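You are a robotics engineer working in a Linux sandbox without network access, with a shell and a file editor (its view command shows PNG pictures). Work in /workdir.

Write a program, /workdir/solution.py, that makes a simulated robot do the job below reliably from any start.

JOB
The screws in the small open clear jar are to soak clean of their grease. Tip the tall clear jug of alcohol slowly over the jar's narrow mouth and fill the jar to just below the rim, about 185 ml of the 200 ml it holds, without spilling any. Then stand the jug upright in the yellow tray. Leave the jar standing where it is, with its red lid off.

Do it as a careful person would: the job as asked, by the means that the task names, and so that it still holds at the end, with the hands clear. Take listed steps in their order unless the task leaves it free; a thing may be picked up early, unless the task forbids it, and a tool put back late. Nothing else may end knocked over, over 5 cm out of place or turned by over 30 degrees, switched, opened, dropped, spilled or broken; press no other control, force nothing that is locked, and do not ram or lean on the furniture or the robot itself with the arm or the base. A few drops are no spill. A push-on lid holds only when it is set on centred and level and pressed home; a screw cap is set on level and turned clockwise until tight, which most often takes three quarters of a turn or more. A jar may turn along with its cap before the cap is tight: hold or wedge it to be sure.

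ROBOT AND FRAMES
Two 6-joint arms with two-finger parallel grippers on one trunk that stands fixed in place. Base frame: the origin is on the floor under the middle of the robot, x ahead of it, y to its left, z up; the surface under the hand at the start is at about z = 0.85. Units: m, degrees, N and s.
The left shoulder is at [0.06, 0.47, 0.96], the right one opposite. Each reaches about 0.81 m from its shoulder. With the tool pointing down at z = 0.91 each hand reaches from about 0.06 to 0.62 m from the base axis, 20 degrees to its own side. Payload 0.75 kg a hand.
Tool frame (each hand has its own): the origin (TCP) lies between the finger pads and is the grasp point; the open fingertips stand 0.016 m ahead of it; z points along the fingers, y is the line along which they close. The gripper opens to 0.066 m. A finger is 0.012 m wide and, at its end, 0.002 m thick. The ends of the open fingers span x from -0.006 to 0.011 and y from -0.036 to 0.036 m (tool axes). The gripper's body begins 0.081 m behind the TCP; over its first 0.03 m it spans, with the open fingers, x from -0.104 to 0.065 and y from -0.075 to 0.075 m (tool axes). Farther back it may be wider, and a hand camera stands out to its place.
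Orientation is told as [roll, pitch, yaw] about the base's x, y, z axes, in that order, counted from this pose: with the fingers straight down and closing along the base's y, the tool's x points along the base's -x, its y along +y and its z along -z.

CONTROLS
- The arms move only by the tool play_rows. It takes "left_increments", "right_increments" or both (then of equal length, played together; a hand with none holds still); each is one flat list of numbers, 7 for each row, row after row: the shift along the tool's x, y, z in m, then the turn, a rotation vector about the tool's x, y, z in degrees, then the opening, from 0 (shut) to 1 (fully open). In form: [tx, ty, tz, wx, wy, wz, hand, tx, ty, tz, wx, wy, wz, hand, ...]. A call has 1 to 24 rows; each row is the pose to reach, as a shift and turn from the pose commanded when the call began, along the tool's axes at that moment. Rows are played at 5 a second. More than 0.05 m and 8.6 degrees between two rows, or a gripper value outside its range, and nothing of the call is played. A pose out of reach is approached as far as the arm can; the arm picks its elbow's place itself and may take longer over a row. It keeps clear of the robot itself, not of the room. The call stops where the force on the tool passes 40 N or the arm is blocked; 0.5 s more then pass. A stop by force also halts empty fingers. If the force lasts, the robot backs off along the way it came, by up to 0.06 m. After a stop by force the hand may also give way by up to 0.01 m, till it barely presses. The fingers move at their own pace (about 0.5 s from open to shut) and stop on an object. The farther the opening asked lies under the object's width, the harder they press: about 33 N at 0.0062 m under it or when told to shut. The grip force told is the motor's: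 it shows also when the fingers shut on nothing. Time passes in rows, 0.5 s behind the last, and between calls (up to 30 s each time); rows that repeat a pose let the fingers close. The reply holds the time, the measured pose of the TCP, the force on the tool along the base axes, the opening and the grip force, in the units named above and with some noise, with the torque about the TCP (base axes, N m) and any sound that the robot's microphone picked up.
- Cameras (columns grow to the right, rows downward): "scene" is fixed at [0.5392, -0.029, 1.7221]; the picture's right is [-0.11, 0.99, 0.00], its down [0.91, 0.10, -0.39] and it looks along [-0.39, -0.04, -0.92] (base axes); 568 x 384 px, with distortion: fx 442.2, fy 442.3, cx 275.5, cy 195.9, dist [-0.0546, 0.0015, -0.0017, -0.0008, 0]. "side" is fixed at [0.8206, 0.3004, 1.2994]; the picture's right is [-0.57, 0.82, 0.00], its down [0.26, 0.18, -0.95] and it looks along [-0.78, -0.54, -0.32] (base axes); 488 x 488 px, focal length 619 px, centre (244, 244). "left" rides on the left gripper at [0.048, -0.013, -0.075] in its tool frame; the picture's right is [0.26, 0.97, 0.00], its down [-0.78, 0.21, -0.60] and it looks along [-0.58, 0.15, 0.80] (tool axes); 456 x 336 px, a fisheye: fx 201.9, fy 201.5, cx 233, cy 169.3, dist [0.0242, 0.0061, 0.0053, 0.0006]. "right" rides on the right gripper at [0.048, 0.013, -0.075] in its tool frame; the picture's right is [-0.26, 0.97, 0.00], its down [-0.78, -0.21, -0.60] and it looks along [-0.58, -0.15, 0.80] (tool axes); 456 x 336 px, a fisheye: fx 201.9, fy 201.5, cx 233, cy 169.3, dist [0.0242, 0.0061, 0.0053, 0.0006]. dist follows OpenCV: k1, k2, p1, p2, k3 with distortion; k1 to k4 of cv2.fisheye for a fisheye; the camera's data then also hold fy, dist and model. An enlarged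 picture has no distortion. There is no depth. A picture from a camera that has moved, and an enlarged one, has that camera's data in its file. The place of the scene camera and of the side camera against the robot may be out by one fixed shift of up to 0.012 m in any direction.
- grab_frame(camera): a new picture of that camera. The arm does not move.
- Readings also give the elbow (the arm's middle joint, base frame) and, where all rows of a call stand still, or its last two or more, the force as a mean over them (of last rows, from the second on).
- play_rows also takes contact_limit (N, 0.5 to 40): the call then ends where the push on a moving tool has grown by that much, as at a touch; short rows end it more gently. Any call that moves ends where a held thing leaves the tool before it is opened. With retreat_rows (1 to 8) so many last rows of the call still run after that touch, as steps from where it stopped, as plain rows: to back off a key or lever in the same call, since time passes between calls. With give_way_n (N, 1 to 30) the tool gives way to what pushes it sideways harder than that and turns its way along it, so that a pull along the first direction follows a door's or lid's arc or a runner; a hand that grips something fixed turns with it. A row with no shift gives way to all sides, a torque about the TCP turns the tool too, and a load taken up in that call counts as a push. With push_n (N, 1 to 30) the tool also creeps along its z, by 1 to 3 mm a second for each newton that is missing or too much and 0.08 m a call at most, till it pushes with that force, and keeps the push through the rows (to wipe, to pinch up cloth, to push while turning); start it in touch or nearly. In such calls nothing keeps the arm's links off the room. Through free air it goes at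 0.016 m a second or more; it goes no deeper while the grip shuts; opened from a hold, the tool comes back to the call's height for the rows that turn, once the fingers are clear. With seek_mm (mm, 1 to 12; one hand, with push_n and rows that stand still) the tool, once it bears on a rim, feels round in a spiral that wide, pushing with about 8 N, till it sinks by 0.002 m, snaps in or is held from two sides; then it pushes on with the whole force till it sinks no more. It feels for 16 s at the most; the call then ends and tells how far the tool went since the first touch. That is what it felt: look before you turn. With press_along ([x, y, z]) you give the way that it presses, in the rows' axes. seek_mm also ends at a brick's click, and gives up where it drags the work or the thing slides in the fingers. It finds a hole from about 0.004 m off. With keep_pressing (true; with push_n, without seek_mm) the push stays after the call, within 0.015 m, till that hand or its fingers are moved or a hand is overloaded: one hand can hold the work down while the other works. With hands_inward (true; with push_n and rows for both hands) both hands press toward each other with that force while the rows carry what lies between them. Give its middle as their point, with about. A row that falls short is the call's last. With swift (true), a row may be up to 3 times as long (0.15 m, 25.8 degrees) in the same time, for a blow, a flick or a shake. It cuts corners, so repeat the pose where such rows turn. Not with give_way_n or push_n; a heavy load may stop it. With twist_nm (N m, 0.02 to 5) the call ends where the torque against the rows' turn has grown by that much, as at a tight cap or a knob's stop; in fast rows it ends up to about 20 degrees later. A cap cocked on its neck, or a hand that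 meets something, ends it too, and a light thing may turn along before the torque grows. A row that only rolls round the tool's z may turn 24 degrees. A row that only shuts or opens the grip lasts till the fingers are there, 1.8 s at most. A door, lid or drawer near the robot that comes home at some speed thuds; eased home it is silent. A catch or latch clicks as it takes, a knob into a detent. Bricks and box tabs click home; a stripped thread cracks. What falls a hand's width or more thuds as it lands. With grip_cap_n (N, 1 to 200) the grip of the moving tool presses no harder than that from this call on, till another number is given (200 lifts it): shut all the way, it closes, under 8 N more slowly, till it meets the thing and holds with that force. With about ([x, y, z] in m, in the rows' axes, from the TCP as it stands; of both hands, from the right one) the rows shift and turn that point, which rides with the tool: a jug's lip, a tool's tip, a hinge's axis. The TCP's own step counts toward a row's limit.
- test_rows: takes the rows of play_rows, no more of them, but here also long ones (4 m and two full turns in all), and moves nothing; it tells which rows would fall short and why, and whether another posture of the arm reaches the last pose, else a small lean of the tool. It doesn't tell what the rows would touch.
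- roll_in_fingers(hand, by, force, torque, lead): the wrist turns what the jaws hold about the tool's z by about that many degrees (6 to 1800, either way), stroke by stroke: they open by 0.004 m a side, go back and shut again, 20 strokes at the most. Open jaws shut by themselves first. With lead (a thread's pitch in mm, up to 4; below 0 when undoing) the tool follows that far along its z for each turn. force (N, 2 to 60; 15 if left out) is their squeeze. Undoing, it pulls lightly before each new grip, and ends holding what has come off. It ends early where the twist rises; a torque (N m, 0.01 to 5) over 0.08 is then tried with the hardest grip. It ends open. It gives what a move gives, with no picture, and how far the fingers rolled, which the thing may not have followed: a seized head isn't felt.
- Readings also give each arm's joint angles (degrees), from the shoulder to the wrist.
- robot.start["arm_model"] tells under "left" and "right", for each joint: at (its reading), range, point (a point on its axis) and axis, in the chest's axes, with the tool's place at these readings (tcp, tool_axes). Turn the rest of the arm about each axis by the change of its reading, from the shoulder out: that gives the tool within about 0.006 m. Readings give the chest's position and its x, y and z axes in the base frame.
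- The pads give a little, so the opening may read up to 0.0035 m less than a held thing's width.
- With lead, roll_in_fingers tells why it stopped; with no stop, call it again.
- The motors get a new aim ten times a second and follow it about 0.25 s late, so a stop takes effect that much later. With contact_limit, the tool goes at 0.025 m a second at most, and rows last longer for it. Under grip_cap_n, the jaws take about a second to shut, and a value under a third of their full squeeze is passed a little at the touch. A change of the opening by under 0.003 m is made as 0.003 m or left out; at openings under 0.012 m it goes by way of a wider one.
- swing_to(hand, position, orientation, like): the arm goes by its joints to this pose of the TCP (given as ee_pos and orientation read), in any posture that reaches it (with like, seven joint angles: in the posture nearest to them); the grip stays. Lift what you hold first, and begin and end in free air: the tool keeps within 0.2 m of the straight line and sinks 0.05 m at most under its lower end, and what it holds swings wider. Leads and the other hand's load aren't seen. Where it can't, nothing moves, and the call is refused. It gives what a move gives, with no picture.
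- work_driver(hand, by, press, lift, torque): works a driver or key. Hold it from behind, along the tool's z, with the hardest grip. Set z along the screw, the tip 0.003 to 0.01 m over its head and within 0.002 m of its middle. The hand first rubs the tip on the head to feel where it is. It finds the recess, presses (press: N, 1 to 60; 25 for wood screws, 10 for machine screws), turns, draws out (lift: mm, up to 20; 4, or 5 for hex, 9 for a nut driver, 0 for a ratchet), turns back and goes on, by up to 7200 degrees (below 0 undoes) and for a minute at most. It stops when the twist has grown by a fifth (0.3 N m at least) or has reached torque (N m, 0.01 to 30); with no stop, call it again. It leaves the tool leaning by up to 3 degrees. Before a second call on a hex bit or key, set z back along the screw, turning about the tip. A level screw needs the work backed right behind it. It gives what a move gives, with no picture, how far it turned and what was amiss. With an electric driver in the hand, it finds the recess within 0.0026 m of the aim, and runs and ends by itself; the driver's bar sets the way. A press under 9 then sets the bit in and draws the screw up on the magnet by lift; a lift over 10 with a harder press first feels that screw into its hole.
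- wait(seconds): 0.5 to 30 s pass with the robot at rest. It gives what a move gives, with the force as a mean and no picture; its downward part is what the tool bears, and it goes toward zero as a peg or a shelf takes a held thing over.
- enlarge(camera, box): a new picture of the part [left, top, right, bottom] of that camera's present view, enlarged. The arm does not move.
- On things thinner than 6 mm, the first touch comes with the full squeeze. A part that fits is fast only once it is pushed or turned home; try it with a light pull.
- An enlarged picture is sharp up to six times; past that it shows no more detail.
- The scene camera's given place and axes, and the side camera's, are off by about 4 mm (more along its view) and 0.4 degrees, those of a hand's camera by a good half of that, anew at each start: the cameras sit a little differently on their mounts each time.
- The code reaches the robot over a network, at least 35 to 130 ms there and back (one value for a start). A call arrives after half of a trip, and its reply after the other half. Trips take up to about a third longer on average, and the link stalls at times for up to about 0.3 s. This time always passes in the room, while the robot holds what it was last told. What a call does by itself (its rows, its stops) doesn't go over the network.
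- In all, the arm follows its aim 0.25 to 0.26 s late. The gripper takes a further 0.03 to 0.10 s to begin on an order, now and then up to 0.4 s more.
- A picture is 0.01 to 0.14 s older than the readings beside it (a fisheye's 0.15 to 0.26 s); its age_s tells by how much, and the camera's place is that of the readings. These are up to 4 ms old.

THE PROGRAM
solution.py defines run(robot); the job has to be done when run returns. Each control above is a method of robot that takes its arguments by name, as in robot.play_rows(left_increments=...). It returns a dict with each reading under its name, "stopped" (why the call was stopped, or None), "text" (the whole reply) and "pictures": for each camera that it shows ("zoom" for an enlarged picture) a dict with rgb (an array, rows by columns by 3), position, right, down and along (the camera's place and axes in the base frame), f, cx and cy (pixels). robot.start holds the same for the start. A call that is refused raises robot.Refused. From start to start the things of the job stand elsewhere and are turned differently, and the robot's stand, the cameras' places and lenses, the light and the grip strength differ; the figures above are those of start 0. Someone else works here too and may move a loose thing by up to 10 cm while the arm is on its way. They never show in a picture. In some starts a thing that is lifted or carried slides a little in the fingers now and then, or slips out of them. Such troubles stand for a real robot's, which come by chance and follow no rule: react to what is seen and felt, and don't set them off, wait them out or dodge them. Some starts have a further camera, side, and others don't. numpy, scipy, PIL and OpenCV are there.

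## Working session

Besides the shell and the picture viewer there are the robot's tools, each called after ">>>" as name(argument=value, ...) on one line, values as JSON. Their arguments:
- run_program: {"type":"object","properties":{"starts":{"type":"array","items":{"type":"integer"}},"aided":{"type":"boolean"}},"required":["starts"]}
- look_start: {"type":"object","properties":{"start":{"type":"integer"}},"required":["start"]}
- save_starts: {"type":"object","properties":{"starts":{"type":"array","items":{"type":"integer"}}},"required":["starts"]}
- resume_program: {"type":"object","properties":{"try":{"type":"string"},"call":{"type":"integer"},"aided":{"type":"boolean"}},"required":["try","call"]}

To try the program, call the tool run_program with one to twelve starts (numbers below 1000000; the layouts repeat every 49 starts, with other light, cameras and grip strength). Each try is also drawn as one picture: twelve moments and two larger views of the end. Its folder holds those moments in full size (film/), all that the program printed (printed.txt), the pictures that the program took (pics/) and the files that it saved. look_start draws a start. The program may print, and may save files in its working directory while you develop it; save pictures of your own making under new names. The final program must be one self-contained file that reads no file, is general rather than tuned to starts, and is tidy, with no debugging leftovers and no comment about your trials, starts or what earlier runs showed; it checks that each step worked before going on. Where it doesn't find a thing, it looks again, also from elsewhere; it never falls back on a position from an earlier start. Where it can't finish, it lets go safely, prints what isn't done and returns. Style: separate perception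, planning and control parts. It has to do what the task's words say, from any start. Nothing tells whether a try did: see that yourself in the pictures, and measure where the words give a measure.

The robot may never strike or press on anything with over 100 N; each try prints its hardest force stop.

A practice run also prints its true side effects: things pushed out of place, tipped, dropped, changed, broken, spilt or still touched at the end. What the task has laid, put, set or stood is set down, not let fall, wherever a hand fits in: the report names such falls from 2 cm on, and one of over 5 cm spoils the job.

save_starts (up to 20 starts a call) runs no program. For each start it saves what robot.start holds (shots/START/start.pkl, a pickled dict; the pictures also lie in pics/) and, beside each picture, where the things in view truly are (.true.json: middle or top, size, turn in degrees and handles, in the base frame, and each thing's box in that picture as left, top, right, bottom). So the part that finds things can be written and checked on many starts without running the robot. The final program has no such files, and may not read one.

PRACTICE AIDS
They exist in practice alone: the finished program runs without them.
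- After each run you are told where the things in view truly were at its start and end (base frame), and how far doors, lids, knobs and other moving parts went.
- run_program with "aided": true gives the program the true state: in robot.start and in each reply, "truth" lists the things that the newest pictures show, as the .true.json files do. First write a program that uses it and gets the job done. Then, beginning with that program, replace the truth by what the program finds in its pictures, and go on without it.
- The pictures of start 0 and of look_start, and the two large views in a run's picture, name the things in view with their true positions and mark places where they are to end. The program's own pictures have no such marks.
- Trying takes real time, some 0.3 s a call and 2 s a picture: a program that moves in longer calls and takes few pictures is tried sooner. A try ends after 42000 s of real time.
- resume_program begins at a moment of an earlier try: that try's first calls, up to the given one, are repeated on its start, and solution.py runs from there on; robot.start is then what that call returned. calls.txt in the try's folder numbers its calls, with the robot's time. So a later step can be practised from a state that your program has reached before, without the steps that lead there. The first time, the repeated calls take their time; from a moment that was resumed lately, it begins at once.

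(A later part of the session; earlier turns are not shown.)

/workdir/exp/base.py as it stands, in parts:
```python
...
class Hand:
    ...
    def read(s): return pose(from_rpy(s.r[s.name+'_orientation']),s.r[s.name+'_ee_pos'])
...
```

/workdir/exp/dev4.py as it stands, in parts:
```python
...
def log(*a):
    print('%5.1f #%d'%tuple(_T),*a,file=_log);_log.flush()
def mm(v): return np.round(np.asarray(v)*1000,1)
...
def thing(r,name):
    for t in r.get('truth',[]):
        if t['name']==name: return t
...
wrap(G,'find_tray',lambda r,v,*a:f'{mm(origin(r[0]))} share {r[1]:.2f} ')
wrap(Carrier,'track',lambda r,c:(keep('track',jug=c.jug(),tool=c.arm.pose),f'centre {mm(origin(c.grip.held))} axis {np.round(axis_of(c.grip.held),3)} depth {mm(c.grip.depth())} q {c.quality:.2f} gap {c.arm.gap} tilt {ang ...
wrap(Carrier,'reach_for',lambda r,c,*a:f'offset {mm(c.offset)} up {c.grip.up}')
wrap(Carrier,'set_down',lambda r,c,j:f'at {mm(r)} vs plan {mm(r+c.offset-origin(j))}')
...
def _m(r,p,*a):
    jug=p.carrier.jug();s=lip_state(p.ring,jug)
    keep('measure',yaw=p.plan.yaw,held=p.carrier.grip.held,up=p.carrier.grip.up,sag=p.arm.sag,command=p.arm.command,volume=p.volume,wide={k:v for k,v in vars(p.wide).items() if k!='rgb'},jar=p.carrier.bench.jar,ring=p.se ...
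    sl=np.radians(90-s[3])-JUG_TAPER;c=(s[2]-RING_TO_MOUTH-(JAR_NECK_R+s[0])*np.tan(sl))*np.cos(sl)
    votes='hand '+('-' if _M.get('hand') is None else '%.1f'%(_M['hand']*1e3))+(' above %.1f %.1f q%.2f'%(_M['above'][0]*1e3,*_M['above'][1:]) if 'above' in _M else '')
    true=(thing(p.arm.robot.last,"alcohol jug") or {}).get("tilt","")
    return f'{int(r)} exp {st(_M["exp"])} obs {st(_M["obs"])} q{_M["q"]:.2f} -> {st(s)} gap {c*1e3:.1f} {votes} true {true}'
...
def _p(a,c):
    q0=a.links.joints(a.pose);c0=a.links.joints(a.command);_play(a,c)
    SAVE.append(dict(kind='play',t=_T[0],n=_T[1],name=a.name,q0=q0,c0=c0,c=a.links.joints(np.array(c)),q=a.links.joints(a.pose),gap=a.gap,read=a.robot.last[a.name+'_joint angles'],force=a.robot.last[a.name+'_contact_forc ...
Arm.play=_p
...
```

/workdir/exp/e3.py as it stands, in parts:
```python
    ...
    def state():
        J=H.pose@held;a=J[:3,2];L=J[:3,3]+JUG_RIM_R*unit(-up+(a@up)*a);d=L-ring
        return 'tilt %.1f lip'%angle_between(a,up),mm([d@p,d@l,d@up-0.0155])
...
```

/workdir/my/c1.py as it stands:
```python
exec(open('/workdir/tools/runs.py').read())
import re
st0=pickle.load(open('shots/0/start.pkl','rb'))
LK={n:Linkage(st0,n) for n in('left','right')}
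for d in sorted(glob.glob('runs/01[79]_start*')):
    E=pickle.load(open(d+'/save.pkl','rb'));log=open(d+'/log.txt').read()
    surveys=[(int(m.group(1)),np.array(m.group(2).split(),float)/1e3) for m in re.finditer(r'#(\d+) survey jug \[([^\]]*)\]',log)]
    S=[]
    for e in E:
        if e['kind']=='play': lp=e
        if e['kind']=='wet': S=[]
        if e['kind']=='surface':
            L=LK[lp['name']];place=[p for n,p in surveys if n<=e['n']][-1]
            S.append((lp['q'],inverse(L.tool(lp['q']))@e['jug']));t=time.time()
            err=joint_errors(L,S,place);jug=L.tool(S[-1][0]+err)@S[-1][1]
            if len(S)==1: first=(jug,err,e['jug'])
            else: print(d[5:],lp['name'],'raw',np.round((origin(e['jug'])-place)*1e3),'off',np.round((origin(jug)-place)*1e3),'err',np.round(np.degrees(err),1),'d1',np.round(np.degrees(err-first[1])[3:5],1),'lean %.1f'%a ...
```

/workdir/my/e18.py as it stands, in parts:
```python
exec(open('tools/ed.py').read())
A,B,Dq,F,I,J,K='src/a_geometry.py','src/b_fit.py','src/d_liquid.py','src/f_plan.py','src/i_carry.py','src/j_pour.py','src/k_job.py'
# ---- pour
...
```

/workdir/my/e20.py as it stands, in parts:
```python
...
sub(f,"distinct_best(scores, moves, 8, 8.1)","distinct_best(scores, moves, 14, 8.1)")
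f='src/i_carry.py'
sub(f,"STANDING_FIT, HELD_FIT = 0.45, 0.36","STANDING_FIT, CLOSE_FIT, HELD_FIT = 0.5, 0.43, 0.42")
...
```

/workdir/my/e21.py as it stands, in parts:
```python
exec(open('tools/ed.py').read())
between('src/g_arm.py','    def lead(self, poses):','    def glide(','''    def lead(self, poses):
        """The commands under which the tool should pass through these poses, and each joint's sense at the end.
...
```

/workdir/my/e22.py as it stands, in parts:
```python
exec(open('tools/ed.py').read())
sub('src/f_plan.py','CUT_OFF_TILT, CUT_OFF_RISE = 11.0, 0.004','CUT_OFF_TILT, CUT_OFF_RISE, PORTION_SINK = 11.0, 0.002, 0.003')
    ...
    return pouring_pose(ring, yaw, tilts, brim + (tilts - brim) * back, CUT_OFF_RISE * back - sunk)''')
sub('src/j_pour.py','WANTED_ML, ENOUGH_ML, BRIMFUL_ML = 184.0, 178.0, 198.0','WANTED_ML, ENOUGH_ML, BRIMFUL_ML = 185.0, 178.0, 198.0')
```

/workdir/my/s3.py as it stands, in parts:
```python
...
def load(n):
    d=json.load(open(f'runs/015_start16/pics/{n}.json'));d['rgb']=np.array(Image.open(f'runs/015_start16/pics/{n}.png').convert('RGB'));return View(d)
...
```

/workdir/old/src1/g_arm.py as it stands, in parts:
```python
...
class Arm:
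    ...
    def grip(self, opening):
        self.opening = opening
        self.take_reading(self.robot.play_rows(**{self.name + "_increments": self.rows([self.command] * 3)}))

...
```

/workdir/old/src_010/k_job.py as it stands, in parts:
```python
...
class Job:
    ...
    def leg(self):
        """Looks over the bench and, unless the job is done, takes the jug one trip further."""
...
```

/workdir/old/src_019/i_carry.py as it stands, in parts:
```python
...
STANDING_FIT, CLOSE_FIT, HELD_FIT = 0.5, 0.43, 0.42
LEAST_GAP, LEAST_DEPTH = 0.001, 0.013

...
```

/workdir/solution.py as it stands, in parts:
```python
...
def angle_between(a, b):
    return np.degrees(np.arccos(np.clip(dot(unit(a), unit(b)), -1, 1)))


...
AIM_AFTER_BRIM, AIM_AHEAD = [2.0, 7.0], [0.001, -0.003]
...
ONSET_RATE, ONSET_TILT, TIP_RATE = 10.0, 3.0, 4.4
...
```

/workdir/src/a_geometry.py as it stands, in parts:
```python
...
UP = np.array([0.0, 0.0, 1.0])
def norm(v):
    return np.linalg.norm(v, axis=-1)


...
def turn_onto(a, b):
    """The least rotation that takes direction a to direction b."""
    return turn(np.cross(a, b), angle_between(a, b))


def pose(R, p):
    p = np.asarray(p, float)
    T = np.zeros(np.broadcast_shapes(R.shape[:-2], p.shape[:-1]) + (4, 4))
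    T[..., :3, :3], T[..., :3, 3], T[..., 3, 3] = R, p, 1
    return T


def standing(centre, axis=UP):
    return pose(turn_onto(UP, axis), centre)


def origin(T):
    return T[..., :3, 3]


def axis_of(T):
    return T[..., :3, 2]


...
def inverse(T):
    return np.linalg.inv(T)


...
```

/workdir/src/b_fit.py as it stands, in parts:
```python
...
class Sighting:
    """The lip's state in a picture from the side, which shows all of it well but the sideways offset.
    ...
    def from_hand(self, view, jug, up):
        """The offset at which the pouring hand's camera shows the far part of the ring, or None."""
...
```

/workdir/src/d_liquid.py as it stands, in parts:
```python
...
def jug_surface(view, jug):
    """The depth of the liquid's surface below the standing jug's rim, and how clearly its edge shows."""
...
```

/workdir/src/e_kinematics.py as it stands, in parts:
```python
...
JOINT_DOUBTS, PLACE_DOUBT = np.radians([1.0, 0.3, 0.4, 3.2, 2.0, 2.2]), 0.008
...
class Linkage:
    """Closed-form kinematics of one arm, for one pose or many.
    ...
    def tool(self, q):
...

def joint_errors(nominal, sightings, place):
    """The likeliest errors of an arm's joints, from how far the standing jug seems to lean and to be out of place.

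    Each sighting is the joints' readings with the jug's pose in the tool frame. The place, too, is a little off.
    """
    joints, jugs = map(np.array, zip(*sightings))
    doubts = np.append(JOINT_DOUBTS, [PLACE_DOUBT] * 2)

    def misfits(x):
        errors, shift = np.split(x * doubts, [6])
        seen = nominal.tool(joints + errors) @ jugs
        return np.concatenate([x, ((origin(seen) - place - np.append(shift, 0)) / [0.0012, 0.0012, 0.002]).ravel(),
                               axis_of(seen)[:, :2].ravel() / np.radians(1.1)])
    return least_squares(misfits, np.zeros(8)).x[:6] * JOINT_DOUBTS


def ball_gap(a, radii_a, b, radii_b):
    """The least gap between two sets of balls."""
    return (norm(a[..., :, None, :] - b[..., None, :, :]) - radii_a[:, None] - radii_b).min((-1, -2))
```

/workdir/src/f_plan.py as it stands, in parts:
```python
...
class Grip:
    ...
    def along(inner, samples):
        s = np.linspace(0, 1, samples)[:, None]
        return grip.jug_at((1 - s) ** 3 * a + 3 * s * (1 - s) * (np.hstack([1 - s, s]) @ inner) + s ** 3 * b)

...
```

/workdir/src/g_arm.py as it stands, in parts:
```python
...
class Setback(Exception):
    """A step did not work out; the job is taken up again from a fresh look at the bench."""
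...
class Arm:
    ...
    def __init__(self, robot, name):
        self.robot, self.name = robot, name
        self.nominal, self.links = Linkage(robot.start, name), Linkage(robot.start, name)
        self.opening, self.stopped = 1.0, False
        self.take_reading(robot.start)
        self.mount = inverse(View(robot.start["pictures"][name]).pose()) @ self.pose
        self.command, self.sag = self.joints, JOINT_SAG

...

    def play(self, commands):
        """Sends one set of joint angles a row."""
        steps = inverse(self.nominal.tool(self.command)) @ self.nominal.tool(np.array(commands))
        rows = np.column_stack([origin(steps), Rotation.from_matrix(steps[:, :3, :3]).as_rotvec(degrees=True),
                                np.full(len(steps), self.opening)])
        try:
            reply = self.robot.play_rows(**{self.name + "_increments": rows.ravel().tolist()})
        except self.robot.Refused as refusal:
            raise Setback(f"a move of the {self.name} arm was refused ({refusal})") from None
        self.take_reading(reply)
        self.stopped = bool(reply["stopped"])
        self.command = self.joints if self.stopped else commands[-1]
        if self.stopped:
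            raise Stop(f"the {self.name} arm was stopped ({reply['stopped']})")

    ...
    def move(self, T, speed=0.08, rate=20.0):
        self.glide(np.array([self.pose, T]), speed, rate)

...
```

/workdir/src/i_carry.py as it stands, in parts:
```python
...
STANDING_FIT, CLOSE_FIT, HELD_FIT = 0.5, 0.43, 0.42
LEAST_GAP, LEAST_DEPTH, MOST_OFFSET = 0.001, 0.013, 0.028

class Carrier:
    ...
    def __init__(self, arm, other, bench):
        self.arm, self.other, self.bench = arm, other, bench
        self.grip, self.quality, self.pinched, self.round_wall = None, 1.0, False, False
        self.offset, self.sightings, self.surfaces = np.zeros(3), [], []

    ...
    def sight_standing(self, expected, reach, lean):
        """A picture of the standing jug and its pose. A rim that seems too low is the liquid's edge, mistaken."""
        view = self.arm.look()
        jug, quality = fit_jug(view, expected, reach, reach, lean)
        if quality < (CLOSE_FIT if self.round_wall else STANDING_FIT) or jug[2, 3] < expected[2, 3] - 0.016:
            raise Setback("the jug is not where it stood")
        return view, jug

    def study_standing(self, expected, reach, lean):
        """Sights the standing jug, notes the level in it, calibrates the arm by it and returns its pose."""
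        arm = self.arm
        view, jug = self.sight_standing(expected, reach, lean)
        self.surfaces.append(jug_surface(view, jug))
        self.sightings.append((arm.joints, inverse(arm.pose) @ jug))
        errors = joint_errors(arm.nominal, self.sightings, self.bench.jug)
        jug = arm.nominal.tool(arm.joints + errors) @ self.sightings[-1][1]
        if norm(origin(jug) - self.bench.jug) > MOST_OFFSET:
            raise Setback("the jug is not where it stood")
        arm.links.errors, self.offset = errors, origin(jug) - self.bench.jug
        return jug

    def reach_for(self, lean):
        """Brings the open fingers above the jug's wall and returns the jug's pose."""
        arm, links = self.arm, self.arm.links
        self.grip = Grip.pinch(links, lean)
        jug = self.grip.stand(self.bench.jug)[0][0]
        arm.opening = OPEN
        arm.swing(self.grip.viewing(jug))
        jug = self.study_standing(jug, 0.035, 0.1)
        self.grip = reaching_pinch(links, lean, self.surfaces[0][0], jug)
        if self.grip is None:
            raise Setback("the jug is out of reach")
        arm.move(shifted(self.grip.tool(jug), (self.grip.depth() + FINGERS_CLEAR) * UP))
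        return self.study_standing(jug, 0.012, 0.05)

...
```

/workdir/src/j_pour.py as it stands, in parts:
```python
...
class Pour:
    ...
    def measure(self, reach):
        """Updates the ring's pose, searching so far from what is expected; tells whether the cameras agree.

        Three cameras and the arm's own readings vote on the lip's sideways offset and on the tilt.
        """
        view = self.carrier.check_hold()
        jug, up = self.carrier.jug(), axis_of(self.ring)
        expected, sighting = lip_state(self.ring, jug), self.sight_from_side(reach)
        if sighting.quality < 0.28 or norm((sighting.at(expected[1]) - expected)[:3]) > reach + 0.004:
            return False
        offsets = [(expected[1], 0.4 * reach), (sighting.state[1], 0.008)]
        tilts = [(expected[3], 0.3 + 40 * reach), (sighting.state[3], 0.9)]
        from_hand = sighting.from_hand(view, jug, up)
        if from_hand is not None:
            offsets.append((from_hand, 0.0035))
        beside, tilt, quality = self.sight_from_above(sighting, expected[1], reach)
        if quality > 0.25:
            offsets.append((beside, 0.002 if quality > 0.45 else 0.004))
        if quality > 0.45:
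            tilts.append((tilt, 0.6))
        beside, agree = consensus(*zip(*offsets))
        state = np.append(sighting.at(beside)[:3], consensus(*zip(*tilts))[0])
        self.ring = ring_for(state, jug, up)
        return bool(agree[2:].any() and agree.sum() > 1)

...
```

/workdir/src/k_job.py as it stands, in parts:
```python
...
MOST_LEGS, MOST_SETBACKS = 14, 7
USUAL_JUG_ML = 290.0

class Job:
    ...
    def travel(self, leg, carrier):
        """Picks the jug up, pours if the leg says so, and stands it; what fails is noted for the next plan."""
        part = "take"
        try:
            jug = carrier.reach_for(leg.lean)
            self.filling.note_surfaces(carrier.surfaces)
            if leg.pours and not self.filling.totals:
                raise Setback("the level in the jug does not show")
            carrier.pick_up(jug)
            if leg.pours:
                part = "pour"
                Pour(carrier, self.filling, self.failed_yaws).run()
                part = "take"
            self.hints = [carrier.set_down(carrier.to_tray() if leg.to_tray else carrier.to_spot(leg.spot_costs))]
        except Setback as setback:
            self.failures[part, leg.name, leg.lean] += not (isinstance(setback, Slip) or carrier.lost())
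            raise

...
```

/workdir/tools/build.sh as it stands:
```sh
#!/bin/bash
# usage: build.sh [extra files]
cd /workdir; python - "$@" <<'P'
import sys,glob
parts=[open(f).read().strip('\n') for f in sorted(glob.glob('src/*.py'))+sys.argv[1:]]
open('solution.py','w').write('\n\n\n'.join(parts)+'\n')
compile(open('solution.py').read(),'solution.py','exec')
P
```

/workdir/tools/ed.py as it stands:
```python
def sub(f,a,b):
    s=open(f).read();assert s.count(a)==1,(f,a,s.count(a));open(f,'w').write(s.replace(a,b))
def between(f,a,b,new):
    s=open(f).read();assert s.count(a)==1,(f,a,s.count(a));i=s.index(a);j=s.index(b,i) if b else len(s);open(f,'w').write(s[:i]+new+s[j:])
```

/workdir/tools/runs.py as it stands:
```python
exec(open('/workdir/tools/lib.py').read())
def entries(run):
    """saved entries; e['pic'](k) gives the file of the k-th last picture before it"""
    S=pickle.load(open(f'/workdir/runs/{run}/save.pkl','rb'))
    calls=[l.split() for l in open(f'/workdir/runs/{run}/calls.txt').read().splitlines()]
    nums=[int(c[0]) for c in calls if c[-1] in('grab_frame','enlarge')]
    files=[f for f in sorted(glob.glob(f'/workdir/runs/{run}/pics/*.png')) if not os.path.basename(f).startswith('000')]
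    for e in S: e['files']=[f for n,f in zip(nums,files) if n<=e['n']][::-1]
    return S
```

```bash
cd /workdir; python - <<'E'
exec(open('tools/ed.py').read())
f='src/e_kinematics.py'
between(f,'def joint_errors(','def ball_gap','''def joint_errors(nominal, sightings):
    """The likeliest errors of an arm's joints, from how far the standing jug seems to lean and to be out of place.

    Each sighting holds the joints' readings, the jug's pose in the tool frame and its place in the scene camera.
    Those places share an error, which is fitted along.
    """
    joints, jugs, places = map(np.array, zip(*sightings))
    doubts = np.append(JOINT_DOUBTS, [PLACE_DOUBT] * 2)

    def misfits(x):
        errors, shift = np.split(x * doubts, [6])
        seen = nominal.tool(joints + errors) @ jugs
        return np.concatenate([x, (origin(seen) - places - np.append(shift, 0)).ravel() / 0.0018,
                               axis_of(seen)[:, :2].ravel() / np.radians(0.9)])
    return least_squares(misfits, np.zeros(8), loss="soft_l1", f_scale=1.5).x[:6] * JOINT_DOUBTS


''')
f='src/g_arm.py'
sub(f,'''        self.opening, self.stopped = 1.0, False
''','''        self.opening, self.stopped, self.sightings = 1.0, False, []
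''')
sub(f,'''    def play(self, commands):''','''    def calibrate(self, jug, place, tolerance):
        """Learns the joints' errors from the standing jug as the hand's camera sees it; returns its true pose."""
        held = inverse(self.pose) @ jug
        sightings = self.sightings + [(self.joints, held, place)]
        errors = joint_errors(self.nominal, sightings)
        if norm(origin(self.nominal.tool(self.joints + errors) @ held) - place) > tolerance:
            raise Setback("the jug is not where it stood")
        self.sightings, self.links.errors = sightings, errors
        return self.pose @ held

    def play(self, commands):''')
f='src/i_carry.py'
between(f,'    def study_standing','    def reach_for','''    def study_standing(self, expected, reach, lean, tolerance):
        """Sights the standing jug, notes the level in it, calibrates the arm by it and returns its pose."""
        view, jug = self.sight_standing(expected, reach, lean)
        self.surfaces.append(jug_surface(view, jug))
        jug = self.arm.calibrate(jug, self.bench.jug, tolerance)
        self.offset = origin(jug) - self.bench.jug
        return jug

''')
sub(f,'''    def reach_for(self, lean):
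        """Brings the open fingers above the jug's wall and returns the jug's pose."""''','''    def reach_for(self, lean, tolerance):
        """Brings the open fingers above the jug's wall and returns its pose, which may be so far from its place."""''')
sub(f,'study_standing(jug, 0.035, 0.1)','study_standing(jug, 0.035, 0.1, tolerance)')
sub(f,'study_standing(jug, 0.012, 0.05)','study_standing(jug, 0.012, 0.05, tolerance)')
sub(f,'self.offset, self.sightings, self.surfaces = np.zeros(3), [], []','self.offset, self.surfaces = np.zeros(3), []')
sub(f,'LEAST_GAP, LEAST_DEPTH, MOST_OFFSET = 0.001, 0.013, 0.028','LEAST_GAP, LEAST_DEPTH = 0.001, 0.013')
f='src/k_job.py'
sub(f,'carrier.reach_for(leg.lean)','carrier.reach_for(leg.lean, PLACE_TOLERANCE * (1 + 0.3 * sum(self.failures.values())))')
sub(f,'USUAL_JUG_ML = 290.0','USUAL_JUG_ML, PLACE_TOLERANCE = 290.0, 0.026')
f='src/a_geometry.py'
sub(f,'''def standing(centre, axis=UP):
    return pose(turn_onto(UP, axis), centre)''','''def standing(centre, axis=UP):
    return pose(turn_onto(UP, axis), centre)''')
E
python - <<'E'
s=open('/workdir/my/c1.py').read()
s=s.replace("    S=[]\n","    S=[];A={'left':[],'right':[]}\n",1).replace("err=joint_errors(L,S,place)","A[lp['name']].append((*S[-1],place));err=joint_errors(L,A[lp['name']])")
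open('/workdir/my/c1.py','w').write(s)
E
cd /workdir; python my/c1.py | grep -E "start(17|28|37|38|6|3|22) " | cut -c1-170
```

```text
017_start17 left raw [  3. -13.   0.] off [-5. -6. -2.] err [ 1.4 -0.3 -0.2 -4.6  2.9 -1.3] d1 [-1.2  0.8] lean 0.5 pred [-2. -3. -3.] was [-7. -4. -5.]
017_start17 left raw [  1. -15.   3.] off [-6. -4. -1.] err [ 1.5 -0.4 -0.3 -4.8  3.4 -1.1] d1 [-0.3  0.4] lean 0.6 pred [-0. -1. -1.] was [-6. -2. -3.]
017_start17 left raw [ -4.   5. -31.] off [ -9.  19. -26.] err [ 1.1 -0.2 -0.9 -1.8  3.1 -7. ] d1 [1.4 0.1] lean 8.4 pred [  4. -11. -14.] was [  3.  -9. -17.]
017_start17 left raw [  3. -13.   5.] off [-5. -1.  4.] err [ 1.7 -0.3 -0.4 -4.   3.  -2.8] d1 [-0.6 -0. ] lean 1.1 pred [-3. -4. -2.] was [-3. -2. -4.]
017_start17 left raw [ 9. -8.  3.] off [-4.  2.  0.] err [ 2.  -0.3 -0.4 -4.5  3.2 -2. ] d1 [-0.2  0.1] lean 1.0 pred [ 0. -3. -1.] was [ 0. -3. -3.]
017_start17 left raw [ 9. -7.  3.] off [-5.  2.  0.] err [ 2.1 -0.3 -0.4 -4.9  3.3 -1.5] d1 [-0.1  0. ] lean 0.9 pred [ 0. -2.  1.] was [ 0. -2. -1.]
017_start22 right raw [-13.   8.  -1.] off [-11.   1.  -1.] err [-0.3  0.  -0.  -1.   1.1 -2.4] d1 [0.6 0.1] lean 0.2 pred [-2.  5. -1.] was [-2.  4. -2.]
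017_start22 left raw [-12.  15.  -0.] off [-0. 15. -0.] err [-0.8  0.2  0.2  4.3 -1.5  0.9] d1 [ 0.3 -0.3] lean 0.5 pred [ 1. -1. -1.] was [ 4. -1.  1.]
017_start22 left raw [-12.  14.  -0.] off [-0. 14. -0.] err [-0.8  0.2  0.2  4.5 -1.6  1. ] d1 [ 0.1 -0. ] lean 0.3 pred [ 0. -2. -1.] was [ 3. -1.  1.]
017_start22 right raw [-9.  4. -1.] off [-10.   3.  -1.] err [-0.6  0.  -0.   0.5  0.8 -6.8] d1 [0.2 0.1] lean 0.3 pred [-1.  1. -1.] was [-6.  5. -1.]
017_start28 right raw [  4. -12.   1.] off [-0. -6. -0.] err [ 0.5  0.1  0.   1.  -0.2 -0.3] d1 [-0.1 -0.1] lean 0.1 pred [ 1.  0. -1.] was [ 1.  1. -1.]
017_start28 left raw [  1. -16.  19.] off [0. 4. 0.] err [-0.2  0.6  0.5  4.4  3.9 -2.4] d1 [ 0.9 -0.2] lean 0.3 pred [ 6.  1. -0.] was [ 7.  6. -4.]
017_start28 left raw [ -1. -25.   1.] off [-8. -8.  1.] err [-1.3  0.9  0.3  4.8  3.2 -3.1] d1 [ 0.3 -0.6] lean 0.8 pred [-1.  4.  4.] was [-0.  5. -1.]
017_start3 right raw [-0.  5.  2.] off [1. 4. 0.] err [-0.5  0.   0.1  0.4 -0.6  2.4] d1 [-0.5 -0.2] lean 0.2 pred [ 3. -2. -0.] was [ 4. -1.  1.]
017_start3 left raw [-4.  4.  5.] off [-12.   3.  -1.] err [ 0.8  0.2  0.2 -3.7  0.3  0.6] d1 [-0.6  0.2] lean 0.7 pred [-0. -2. -3.] was [-2. -4. -3.]
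017_start3 right raw [-3.  9.  2.] off [-2.  7. -0.] err [ 0.   0.1  0.1 -0.4 -0.4  4.4] d1 [ 0.  -0.1] lean 0.3 pred [ 1.  1. -1.] was [ 4.  0. -1.]
017_start6 right raw [  8. -12.   0.] off [ 10. -16.   0.] err [ 2.1  0.2  0.4 -4.8  0.1  0.6] d1 [-0.8 -0.1] lean 0.9 pred [ 3. -2. -0.] was [ 4. -2.  1.]
019_start17 left raw [  2. -13.   1.] off [-5. -5. -1.] err [ 1.4 -0.3 -0.2 -4.6  2.8 -1.3] d1 [-0.9  1. ] lean 0.5 pred [-3. -2. -1.] was [-7. -4.  1.]
019_start17 left raw [10. -5. -0.] off [-9. -3. -4.] err [ 1.6 -0.2 -0.4 -6.2  3.1  0.8] d1 [-0.3  0.6] lean 4.5 pred [ 1.  2. -6.] was [-5. -4. -4.]
019_start28 right raw [  3. -12.   1.] off [-1. -7. -1.] err [ 0.5  0.1  0.1  1.  -0.2 -0.4] d1 [-0. -0.] lean 0.1 pred [ 1.  1. -2.] was [ 1.  2. -2.]
019_start28 right raw [  4. -12.   1.] off [-1. -7. -1.] err [ 0.5  0.1  0.1  0.8 -0.3 -0.1] d1 [-0. -0.] lean 0.2 pred [ 2.  0. -2.] was [ 1.  1. -2.]
019_start28 left raw [  2. -16.  19.] off [0. 5. 0.] err [-0.3  0.6  0.5  4.8  3.9 -3.6] d1 [ 1.  -0.5] lean 0.3 pred [ 7. -0. -0.] was [ 5.  4. -7.]
019_start3 right raw [-0.  5.  1.] off [ 1.  4. -0.] err [-0.5  0.1  0.1  0.3 -0.6  2.3] d1 [-0.5 -0.2] lean 0.3 pred [ 4. -1. -1.] was [ 4. -0. -0.]
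019_start3 left raw [-4.  4.  5.] off [-12.   4.  -1.] err [ 0.9  0.2  0.2 -3.9  0.4  0.1] d1 [-0.4  0.2] lean 0.5 pred [ 0.  0. -3.] was [-3. -2. -2.]
019_start3 right raw [-3.  9.  2.] off [-2.  7. -0.] err [ 0.   0.1  0.1 -0.3 -0.4  4.1] d1 [-0.  -0.1] lean 0.2 pred [ 1.  2. -1.] was [ 3.  3. -1.]
019_start37 right raw [-11.   5.   5.] off [-10.  -0.  -1.] err [-0.8  0.3  0.3  0.8  0.3  0.3] d1 [0.2 0. ] lean 0.3 pred [ 0.  0. -3.] was [-1.  1. -2.]
019_start37 left raw [-13.  10.  -3.] off [-7.  4. -0.] err [ 0.3  0.1  0.  -0.6 -2.4  0.7] d1 [-0.4 -0.1] lean 0.5 pred [-2. -1. -0.] was [ 1. -3.  1.]
019_start37 left raw [-10.   7.   5.] off [-11.  -2.   1.] err [ 0.3 -0.   0.4 -2.  -1.8  3.3] d1 [-0.2 -0.5] lean 0.8 pred [ 0. -0. -1.] was [ 0. -3. -1.]
019_start38 right raw [  6. -20.  -4.] off [13. -4.  0.] err [ 1.7  0.1  0.2 -1.8 -3.9 -1. ] d1 [-0.7 -0.8] lean 0.6 pred [3. 1. 0.] was [7. 3. 2.]
019_start38 left raw [  2. -13.   4.] off [ 5. -3. -0.] err [-0.3  0.   0.1  3.9  1.7 -0.6] d1 [ 0.4 -0.2] lean 0.3 pred [ 3. -2.  0.] was [ 4.  3. -4.]
019_start38 left raw [  0. -18.  -5.] off [ 2. -4. -2.] err [-0.7  0.   0.   4.2  1.6 -0.9] d1 [0.2 0.1] lean 0.3 pred [ 0. -0. -3.] was [ 1.  5. -4.]
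019_start6 right raw [  7. -12.  -1.] off [ 11. -15.  -1.] err [ 2.1  0.2  0.3 -4.8 -0.2  0.3] d1 [-1.2  0.1] lean 0.8 pred [ 2. -3. -2.] was [ 5. -7. -1.]
```

```bash
cd /workdir; python - <<'E'
exec(open('tools/ed.py').read())
f='src/g_arm.py'
sub(f,'''        self.sightings, self.links.errors = sightings, errors
        return self.pose @ held
''','''        self.sightings, self.links.errors = sightings, errors
        jug = self.pose @ held
        return pose(turn_onto(axis_of(jug), UP) @ jug[:3, :3], origin(jug))
''')
E
cat > my/c2.py <<'E'
exec(open('/workdir/tools/runs.py').read())
import re
st0=pickle.load(open('shots/0/start.pkl','rb'))
LK={n:Linkage(st0,n) for n in('left','right')};R=[]
for d in sorted(glob.glob('runs/01[79]_start*')):
    E=entries(d[5:]);log=open(d+'/log.txt').read()
    surveys=[(int(m.group(1)),np.array(m.group(2).split(),float)/1e3) for m in re.finditer(r'#(\d+) survey jug \[([^\]]*)\]',log)]
    A={'left':[],'right':[]};out=[]
    for e in E:
        if e['kind']=='play': lp=e
        if e['kind']=='surface':
            name=lp['name'];L=LK[name];place=[p for n,p in surveys if n<=e['n']][-1]
            if abs(e['jug'][2,3]-0.97)<0.028: A[name].append((lp['q'],inverse(L.tool(lp['q']))@e['jug'],place))
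            err=joint_errors(L,A[name])
        if e['kind']=='track': tr=e
        if e['kind']=='measure' and 'above' in e and e['above'][2]>0.42:
            s=Sighting.__new__(Sighting);s.state=e['obs'];dd=e['obs']-e['state']
            if abs(dd[1])<3e-4: continue
            s.way=np.append(dd[:3]/dd[1],0)
            v=load(tr['files'][0]);tool=tr['tool'];ch=L.tool(L.joints(tool)+err)@inverse(tool);v.move(ch)
            s.state=np.append(s.state[:3],e['state'][3])
            h=s.from_hand(v,ch@e['jug'],UP)
            if h is not None and e.get('hand') is not None:
                out.append((round((e['hand']-e['above'][0])*1e3,1),round((h-e['above'][0])*1e3,1)));R.append(out[-1]+(LK[name].side,))
    if out: print(d[5:],name,np.array(out).T.tolist())
R=np.array(R);print(np.sqrt((R**2).mean(0)),[R[R[:,2]==s].mean(0) for s in(1,-1)],[R[R[:,2]==s].std(0) for s in(1,-1)])
E
python my/c2.py
```

```text
017_start17 left [[-0.3, -1.0, -1.5, -3.6], [1.7, 0.5, 0.5, -0.6]]
017_start22 right [[-3.9], [-4.4]]
017_start24 right [[-1.9], [-0.4]]
017_start26 right [[-0.4, -1.2, 0.3, -2.5], [-0.4, -1.2, 0.3, -2.5]]
017_start28 left [[11.7, 11.8, 11.0, 11.4], [2.7, 3.3, 4.0, 4.9]]
017_start29 right [[-1.0, 1.3, -0.7, -0.4], [-0.0, 1.8, 0.3, 1.1]]
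017_start3 right [[-1.1, -1.4, -3.4], [1.4, 1.1, -0.9]]
017_start33 right [[1.4, 1.3, 2.7, 0.9], [3.4, 3.8, 5.2, 3.4]]
017_start34 left [[1.3], [-0.2]]
017_start35 left [[5.1, 3.2, 4.6, 3.5, 3.5], [0.6, -1.3, 0.6, -0.5, -0.5]]
017_start6 right [[-4.1, -4.9, -4.7, -4.4], [-1.1, -1.4, -1.7, -0.9]]
019_start24 left [[2.7, 1.3, 2.8], [0.2, 0.3, 1.3]]
019_start26 right [[-1.2, -1.2, -2.8], [-1.7, -2.2, -3.8]]
019_start29 right [[0.5, -0.1, -0.1, -1.4], [1.0, 0.4, 0.4, 0.1]]
019_start3 right [[-4.8, -1.3, -1.6, -3.4], [-3.3, 0.2, -0.1, -1.9]]
019_start34 left [[0.9], [0.4]]
019_start35 left [[1.9, 3.4, 4.2], [-2.6, -0.6, 0.7]]
019_start36 left [[-3.2, -1.5, -1.1, -0.6], [-1.2, -1.0, -0.6, -0.6]]
019_start37 left [[-7.4, -6.1, -6.0, -4.5], [-2.9, -2.6, -1.0, -1.0]]
019_start38 left [[5.0, 5.2, 3.0], [2.5, 2.7, -0.0]]
019_start6 right [[-4.8, -5.0, -4.9, -5.3], [-2.3, -2.5, -2.4, -1.8]]
[4.186  2.0088 1.    ] [array([0.995, 0.045, 1.   ]), array([-1.5929, -0.1821, -1.    ])] [array([4.8217, 1.9115, 0.    ]), array([2.3219, 2.1316, 0.    ])]
```

```bash
cd /workdir; python - <<'E'
exec(open('tools/ed.py').read())
sub('src/j_pour.py','offsets.append((from_hand, 0.0035))','offsets.append((from_hand, 0.0026))')
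f='exp/dev4.py'
sub(f,"""+str((thing(c.arm""","""+str((thing(c.arm""")
s=open(f).read()
s=s.replace("angle_between(axis_of(c.jug()),c.grip.up)","angle_between(axis_of(c.jug()),UP)").replace("f'offset {mm(c.offset)} up {c.grip.up}'","f'offset {mm(c.offset)} errors {np.round(np.degrees(c.arm.links.errors),1)}'").replace("up=p.carrier.grip.up,","errors=p.arm.links.errors,")
s=s.replace("q0=a.links.joints(a.pose);c0=a.links.joints(a.command);","q0=a.joints;c0=a.command;").replace("c=a.links.joints(np.array(c)),q=a.links.joints(a.pose)","c=np.array(c),q=a.joints")
open(f,'w').write(s)
E
cat > exp/x20.py <<'E'
STYLE=2 if START in (6,28,17,34,22,26) else 1
if STYLE==2: ONSET_RATE,ONSET_TILT,TIP_RATE=14.0,4.0,6.5;AIM_AHEAD=[0.0005,-0.004]
log('style',STYLE)
E
tools/build.sh exp/dev4.py exp/x20.py; python -m pyflakes solution.py 2>/dev/null | head; grep -n "\.command\|\.pose =" src/*.py; cat my/t9.py | head -30; cat my/t10.py | head -30; ls my
```

```text
src/g_arm.py:59:        self.command, self.sag = self.joints, JOINT_SAG
src/g_arm.py:90:        steps = inverse(self.nominal.tool(self.command)) @ self.nominal.tool(np.array(commands))
src/g_arm.py:99:        self.command = self.joints if self.stopped else commands[-1]
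src/g_arm.py:113:        held, offset = self.joints, self.command - self.joints
src/g_arm.py:131:            lag = self.command - self.joints - sag
src/g_arm.py:161:            self.play([self.command] * 3)
exec(open('tools/lib.py').read())
class Fake:
    """clutter from the truth"""
    def __init__(s,T):
        s.B=[(np.array(t['centre']),np.array(t['size'][:2])/2,t['yaw']) for t in T if t['name'] not in('alcohol jug','screw jar') and 0.85<t['centre'][2]<0.9]
    def room(s,p):
        d=np.minimum(p[...,0]-0.22,1.0)
        for c,h,y in s.B:
            q=np.abs((p-c)@turn(UP,y))[...,:2]-h;d=np.minimum(d,norm(np.maximum(q,0)))
        return d
def bench_of(s):
    T={}
    for g in glob.glob(f'shots/{s}/pics/*.true.json'):
        for t in json.load(open(g))['things']:
            if 'centre' in t and 'size' in t and 'yaw' in t: T[(t['name'],tuple(t['centre']))]=t
    L=list(T.values());N={t['name']:t for t in L}
    jug=np.array(N['alcohol jug']['centre'])+[0,0,.06];jar=np.array(N['screw jar']['centre']);jar[2]=.917;tr=N['kitting tray']
    return Bench(jug,jar,pose(turn(UP,tr['yaw']),np.array(tr['centre'])+[0,0,.015]),Fake(L),None)
start=pickle.load(open('shots/0/start.pkl','rb'));LK={n:Linkage(start,n) for n in('left','right')}
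def desc(g,w):
    if w is None: return 'X'
    j=w@g.held;f=apply(j,-JUG_HEIGHT*UP)
    return '[%d %d]'%(norm(np.diff(f,axis=0)).sum()*100,(f[:,2].max()-.85)*100)
def elb(g,J): return int(np.degrees(g.links.joints(g.tool(J))[...,2]).min())
if __name__=='__main__':
  for s in map(int,sys.argv[1:]):
    b=bench_of(s);filled=False;out=[];t0=time.time()
    hov=lambda j: shifted(j,-b.headroom(j)*UP)
    for k in range(6):
        leg=plan_leg(list(LK.values()),b,52,filled,Counter())
exec(open('tools/runs.py').read())
# survey jug quality on recorded zooms, old vs new outline
qs=[]
for run in sorted(os.listdir('runs')):
    if run[:3] not in('015','016'): continue
    E=entries(run);seen=set()
    for e in E:
        if e['kind']=='fit_jug' and e['files'] and e['q']>0.5 and angle_between(axis_of(e['fit']),UP)<2 and e['files'][0] not in seen:
            v=load(e['files'][0])
            if not v.fisheye and v.dist is None and v.position[2]>1.5 and norm(v.project(origin(e['guess'])-0.05*UP)-[v.width/2,v.height/2])<25:
                seen.add(e['files'][0]);j,q=fit_jug(v,e['guess'],0.012,*v.doubt())
                qs.append((e['q'],q,norm((v.at_height(origin(j),.97)-v.at_height(origin(e['fit']),.97)))*1e3))
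qs=np.array(qs);print(len(qs),np.percentile(qs,[0,5,50,95,100],axis=0))
a.png
b1.py
b2.py
b3.py
b4.py
b5.py
b6.py
b_fit_old.py
c1.py
c2.py
d1.pkl
d1.py
drift.pkl
ds.pkl
ds.py
e17.py
e18.py
e19.py
e20.py
e21.py
e22.py
ev1.py
ev2.py
ev3.py
ev4.py
ev5.py
ev6.py
f1.py
j1.pkl
j1.py
j2.py
j3.py
j4.py
j4_0.txt
j4_1.txt
j5.py
j6.py
j7.pkl
j7.py
lags.pkl
levels.pkl
lin.pkl
lv.py
lv2.py
lv3.py
m1.png
m1.py
m2.png
m2.py
m3.py
o0.txt
o1.txt
o2.txt
p0.txt
p1.txt
pours.pkl
s1.py
s2.py
s3.py
s4.py
t1.py
t10.py
t11.py
t12.py
t13.py
t14.py
t15.py
t2.py
t3.py
t4.py
t5.py
t6.py
t7.py
t8.py
t9.py
u1.py
u2.py
u3.py
u4.py
u5.py
v1.pkl
v1.py
v2.py
v3.py
v4.py
v5.py
w1.py
w2.py
w3.py
w4.py
w5.py
w6.py
w7.py
wet.py
wet2.py
wet3.py
wet4.py
wet5.py
wet6.py
x1.py
x2.py
x3.py
x4.py
x5.py
x6.py
x7.py
y1.py
y2.py
z1.py
z2.py
z3.py
```

```bash
cd /workdir; python my/t9.py 0 6 28 2>&1 | tail -8; sed -n 1,75p src/i_carry.py; python - <<'E'
import ast,builtins,sys
src=open('/workdir/solution.py').read();t=ast.parse(src)
defs={n.id for n in ast.walk(t) if isinstance(n,ast.Name) and isinstance(n.ctx,ast.Store)}|{n.name for n in ast.walk(t) if isinstance(n,(ast.FunctionDef,ast.ClassDef))}|{a.arg for n in ast.walk(t) if isinstance(n,ast.arguments) for a in n.args+n.kwonlyargs+[x for x in (n.vararg,n.kwarg) if x]}|{(a.asname or a.name) for n in ast.walk(t) if isinstance(n,(ast.Import,ast.ImportFrom)) for a in n.names}|{n.name for n in ast.walk(t) if isinstance(n,ast.ExceptHandler)}
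print({n.id for n in ast.walk(t) if isinstance(n,ast.Name)}-defs-set(dir(builtins)))
E
grep -n "\.up\b\|up_at" solution.py
```

```text
0 R10 c0.8 e31 pour c0.5 sk-20 el43/49 r1.1 eye 100/0.27 [32 12][7 12][5 12] tray e50[21 12] t 2.8
6 R0 c0.3 e44 pour c0.3 sk0 el59/69 r2.0 eye -100/0.27 [29 12][7 12][6 12] tray e42[27 12] t 2.8
28 R20 c4.5 e39 spot 0.44,-0.03 e38[15 2] | L30 c2.8 e15 spot 0.32,0.41 e25[48 8] | L0 c0.4 e33 pour c0.4 sk0 el60/71 r2.3 eye 85/0.27 [40 12][7 12][7 12] tray e40[18 12] t 5.6
# ================================================================ control: the jug in a hand

OPEN, HALF_SHUT, SHUT = 0.7, 0.3, 0.0
STANDING_FIT, CLOSE_FIT, HELD_FIT = 0.5, 0.43, 0.42
LEAST_GAP, LEAST_DEPTH = 0.001, 0.013


class Carrier:
    """One arm picking up, carrying and setting down the jug.

    The fixed cameras' places are a little off: offset takes what they show to where this arm finds it.
    """

    def __init__(self, arm, other, bench):
        self.arm, self.other, self.bench = arm, other, bench
        self.grip, self.quality, self.pinched, self.round_wall = None, 1.0, False, False
        self.offset, self.surfaces = np.zeros(3), []

    def holding(self):
        return self.pinched and self.arm.gap > LEAST_GAP

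    def lost(self):
        return self.pinched and not self.holding()

    def jug(self):
        return self.arm.pose @ self.grip.held

    def headroom(self, jugs):
        return self.bench.headroom(shifted(jugs, -self.offset))

    def hovering(self, jug):
        """The jug's pose straight above another, as low as it may be carried there."""
        return shifted(jug, -self.headroom(jug) * UP)

    def sight_standing(self, expected, reach, lean):
        """A picture of the standing jug and its pose. A rim that seems too low is the liquid's edge, mistaken."""
        view = self.arm.look()
        jug, quality = fit_jug(view, expected, reach, reach, lean)
        if quality < (CLOSE_FIT if self.round_wall else STANDING_FIT) or jug[2, 3] < expected[2, 3] - 0.016:
            raise Setback("the jug is not where it stood")
        return view, jug

    def study_standing(self, expected, reach, lean, tolerance):
        """Sights the standing jug, notes the level in it, calibrates the arm by it and returns its pose."""
        view, jug = self.sight_standing(expected, reach, lean)
        self.surfaces.append(jug_surface(view, jug))
        jug = self.arm.calibrate(jug, self.bench.jug, tolerance)
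        self.offset = origin(jug) - self.bench.jug
        return jug

    def reach_for(self, lean, tolerance):
        """Brings the open fingers above the jug's wall and returns its pose, which may be so far from its place."""
        arm, links = self.arm, self.arm.links
        self.grip = Grip.pinch(links, lean)
        jug = self.grip.stand(self.bench.jug)[0][0]
        arm.opening = OPEN
        arm.swing(self.grip.viewing(jug))
        jug = self.study_standing(jug, 0.035, 0.1, tolerance)
        self.grip = reaching_pinch(links, lean, self.surfaces[0][0], jug)
        if self.grip is None:
            raise Setback("the jug is out of reach")
        arm.move(shifted(self.grip.tool(jug), (self.grip.depth() + FINGERS_CLEAR) * UP))
        return self.study_standing(jug, 0.012, 0.05, tolerance)

    def pinch(self, jug):
        """Lowers the fingers round the standing jug's wall and closes them."""
        self.round_wall = True
        for _ in range(3):
            self.arm.move(self.grip.tool(jug), 0.05)
            _, jug = self.sight_standing(jug, 0.006, 0.02)
            if separation(self.arm.pose, self.grip.tool(jug))[0] < 0.003:
                break
        self.grip = Grip(self.arm.links, inverse(self.arm.pose) @ jug)
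        self.arm.set_opening(HALF_SHUT, SHUT)
        self.pinched = True
set()
```

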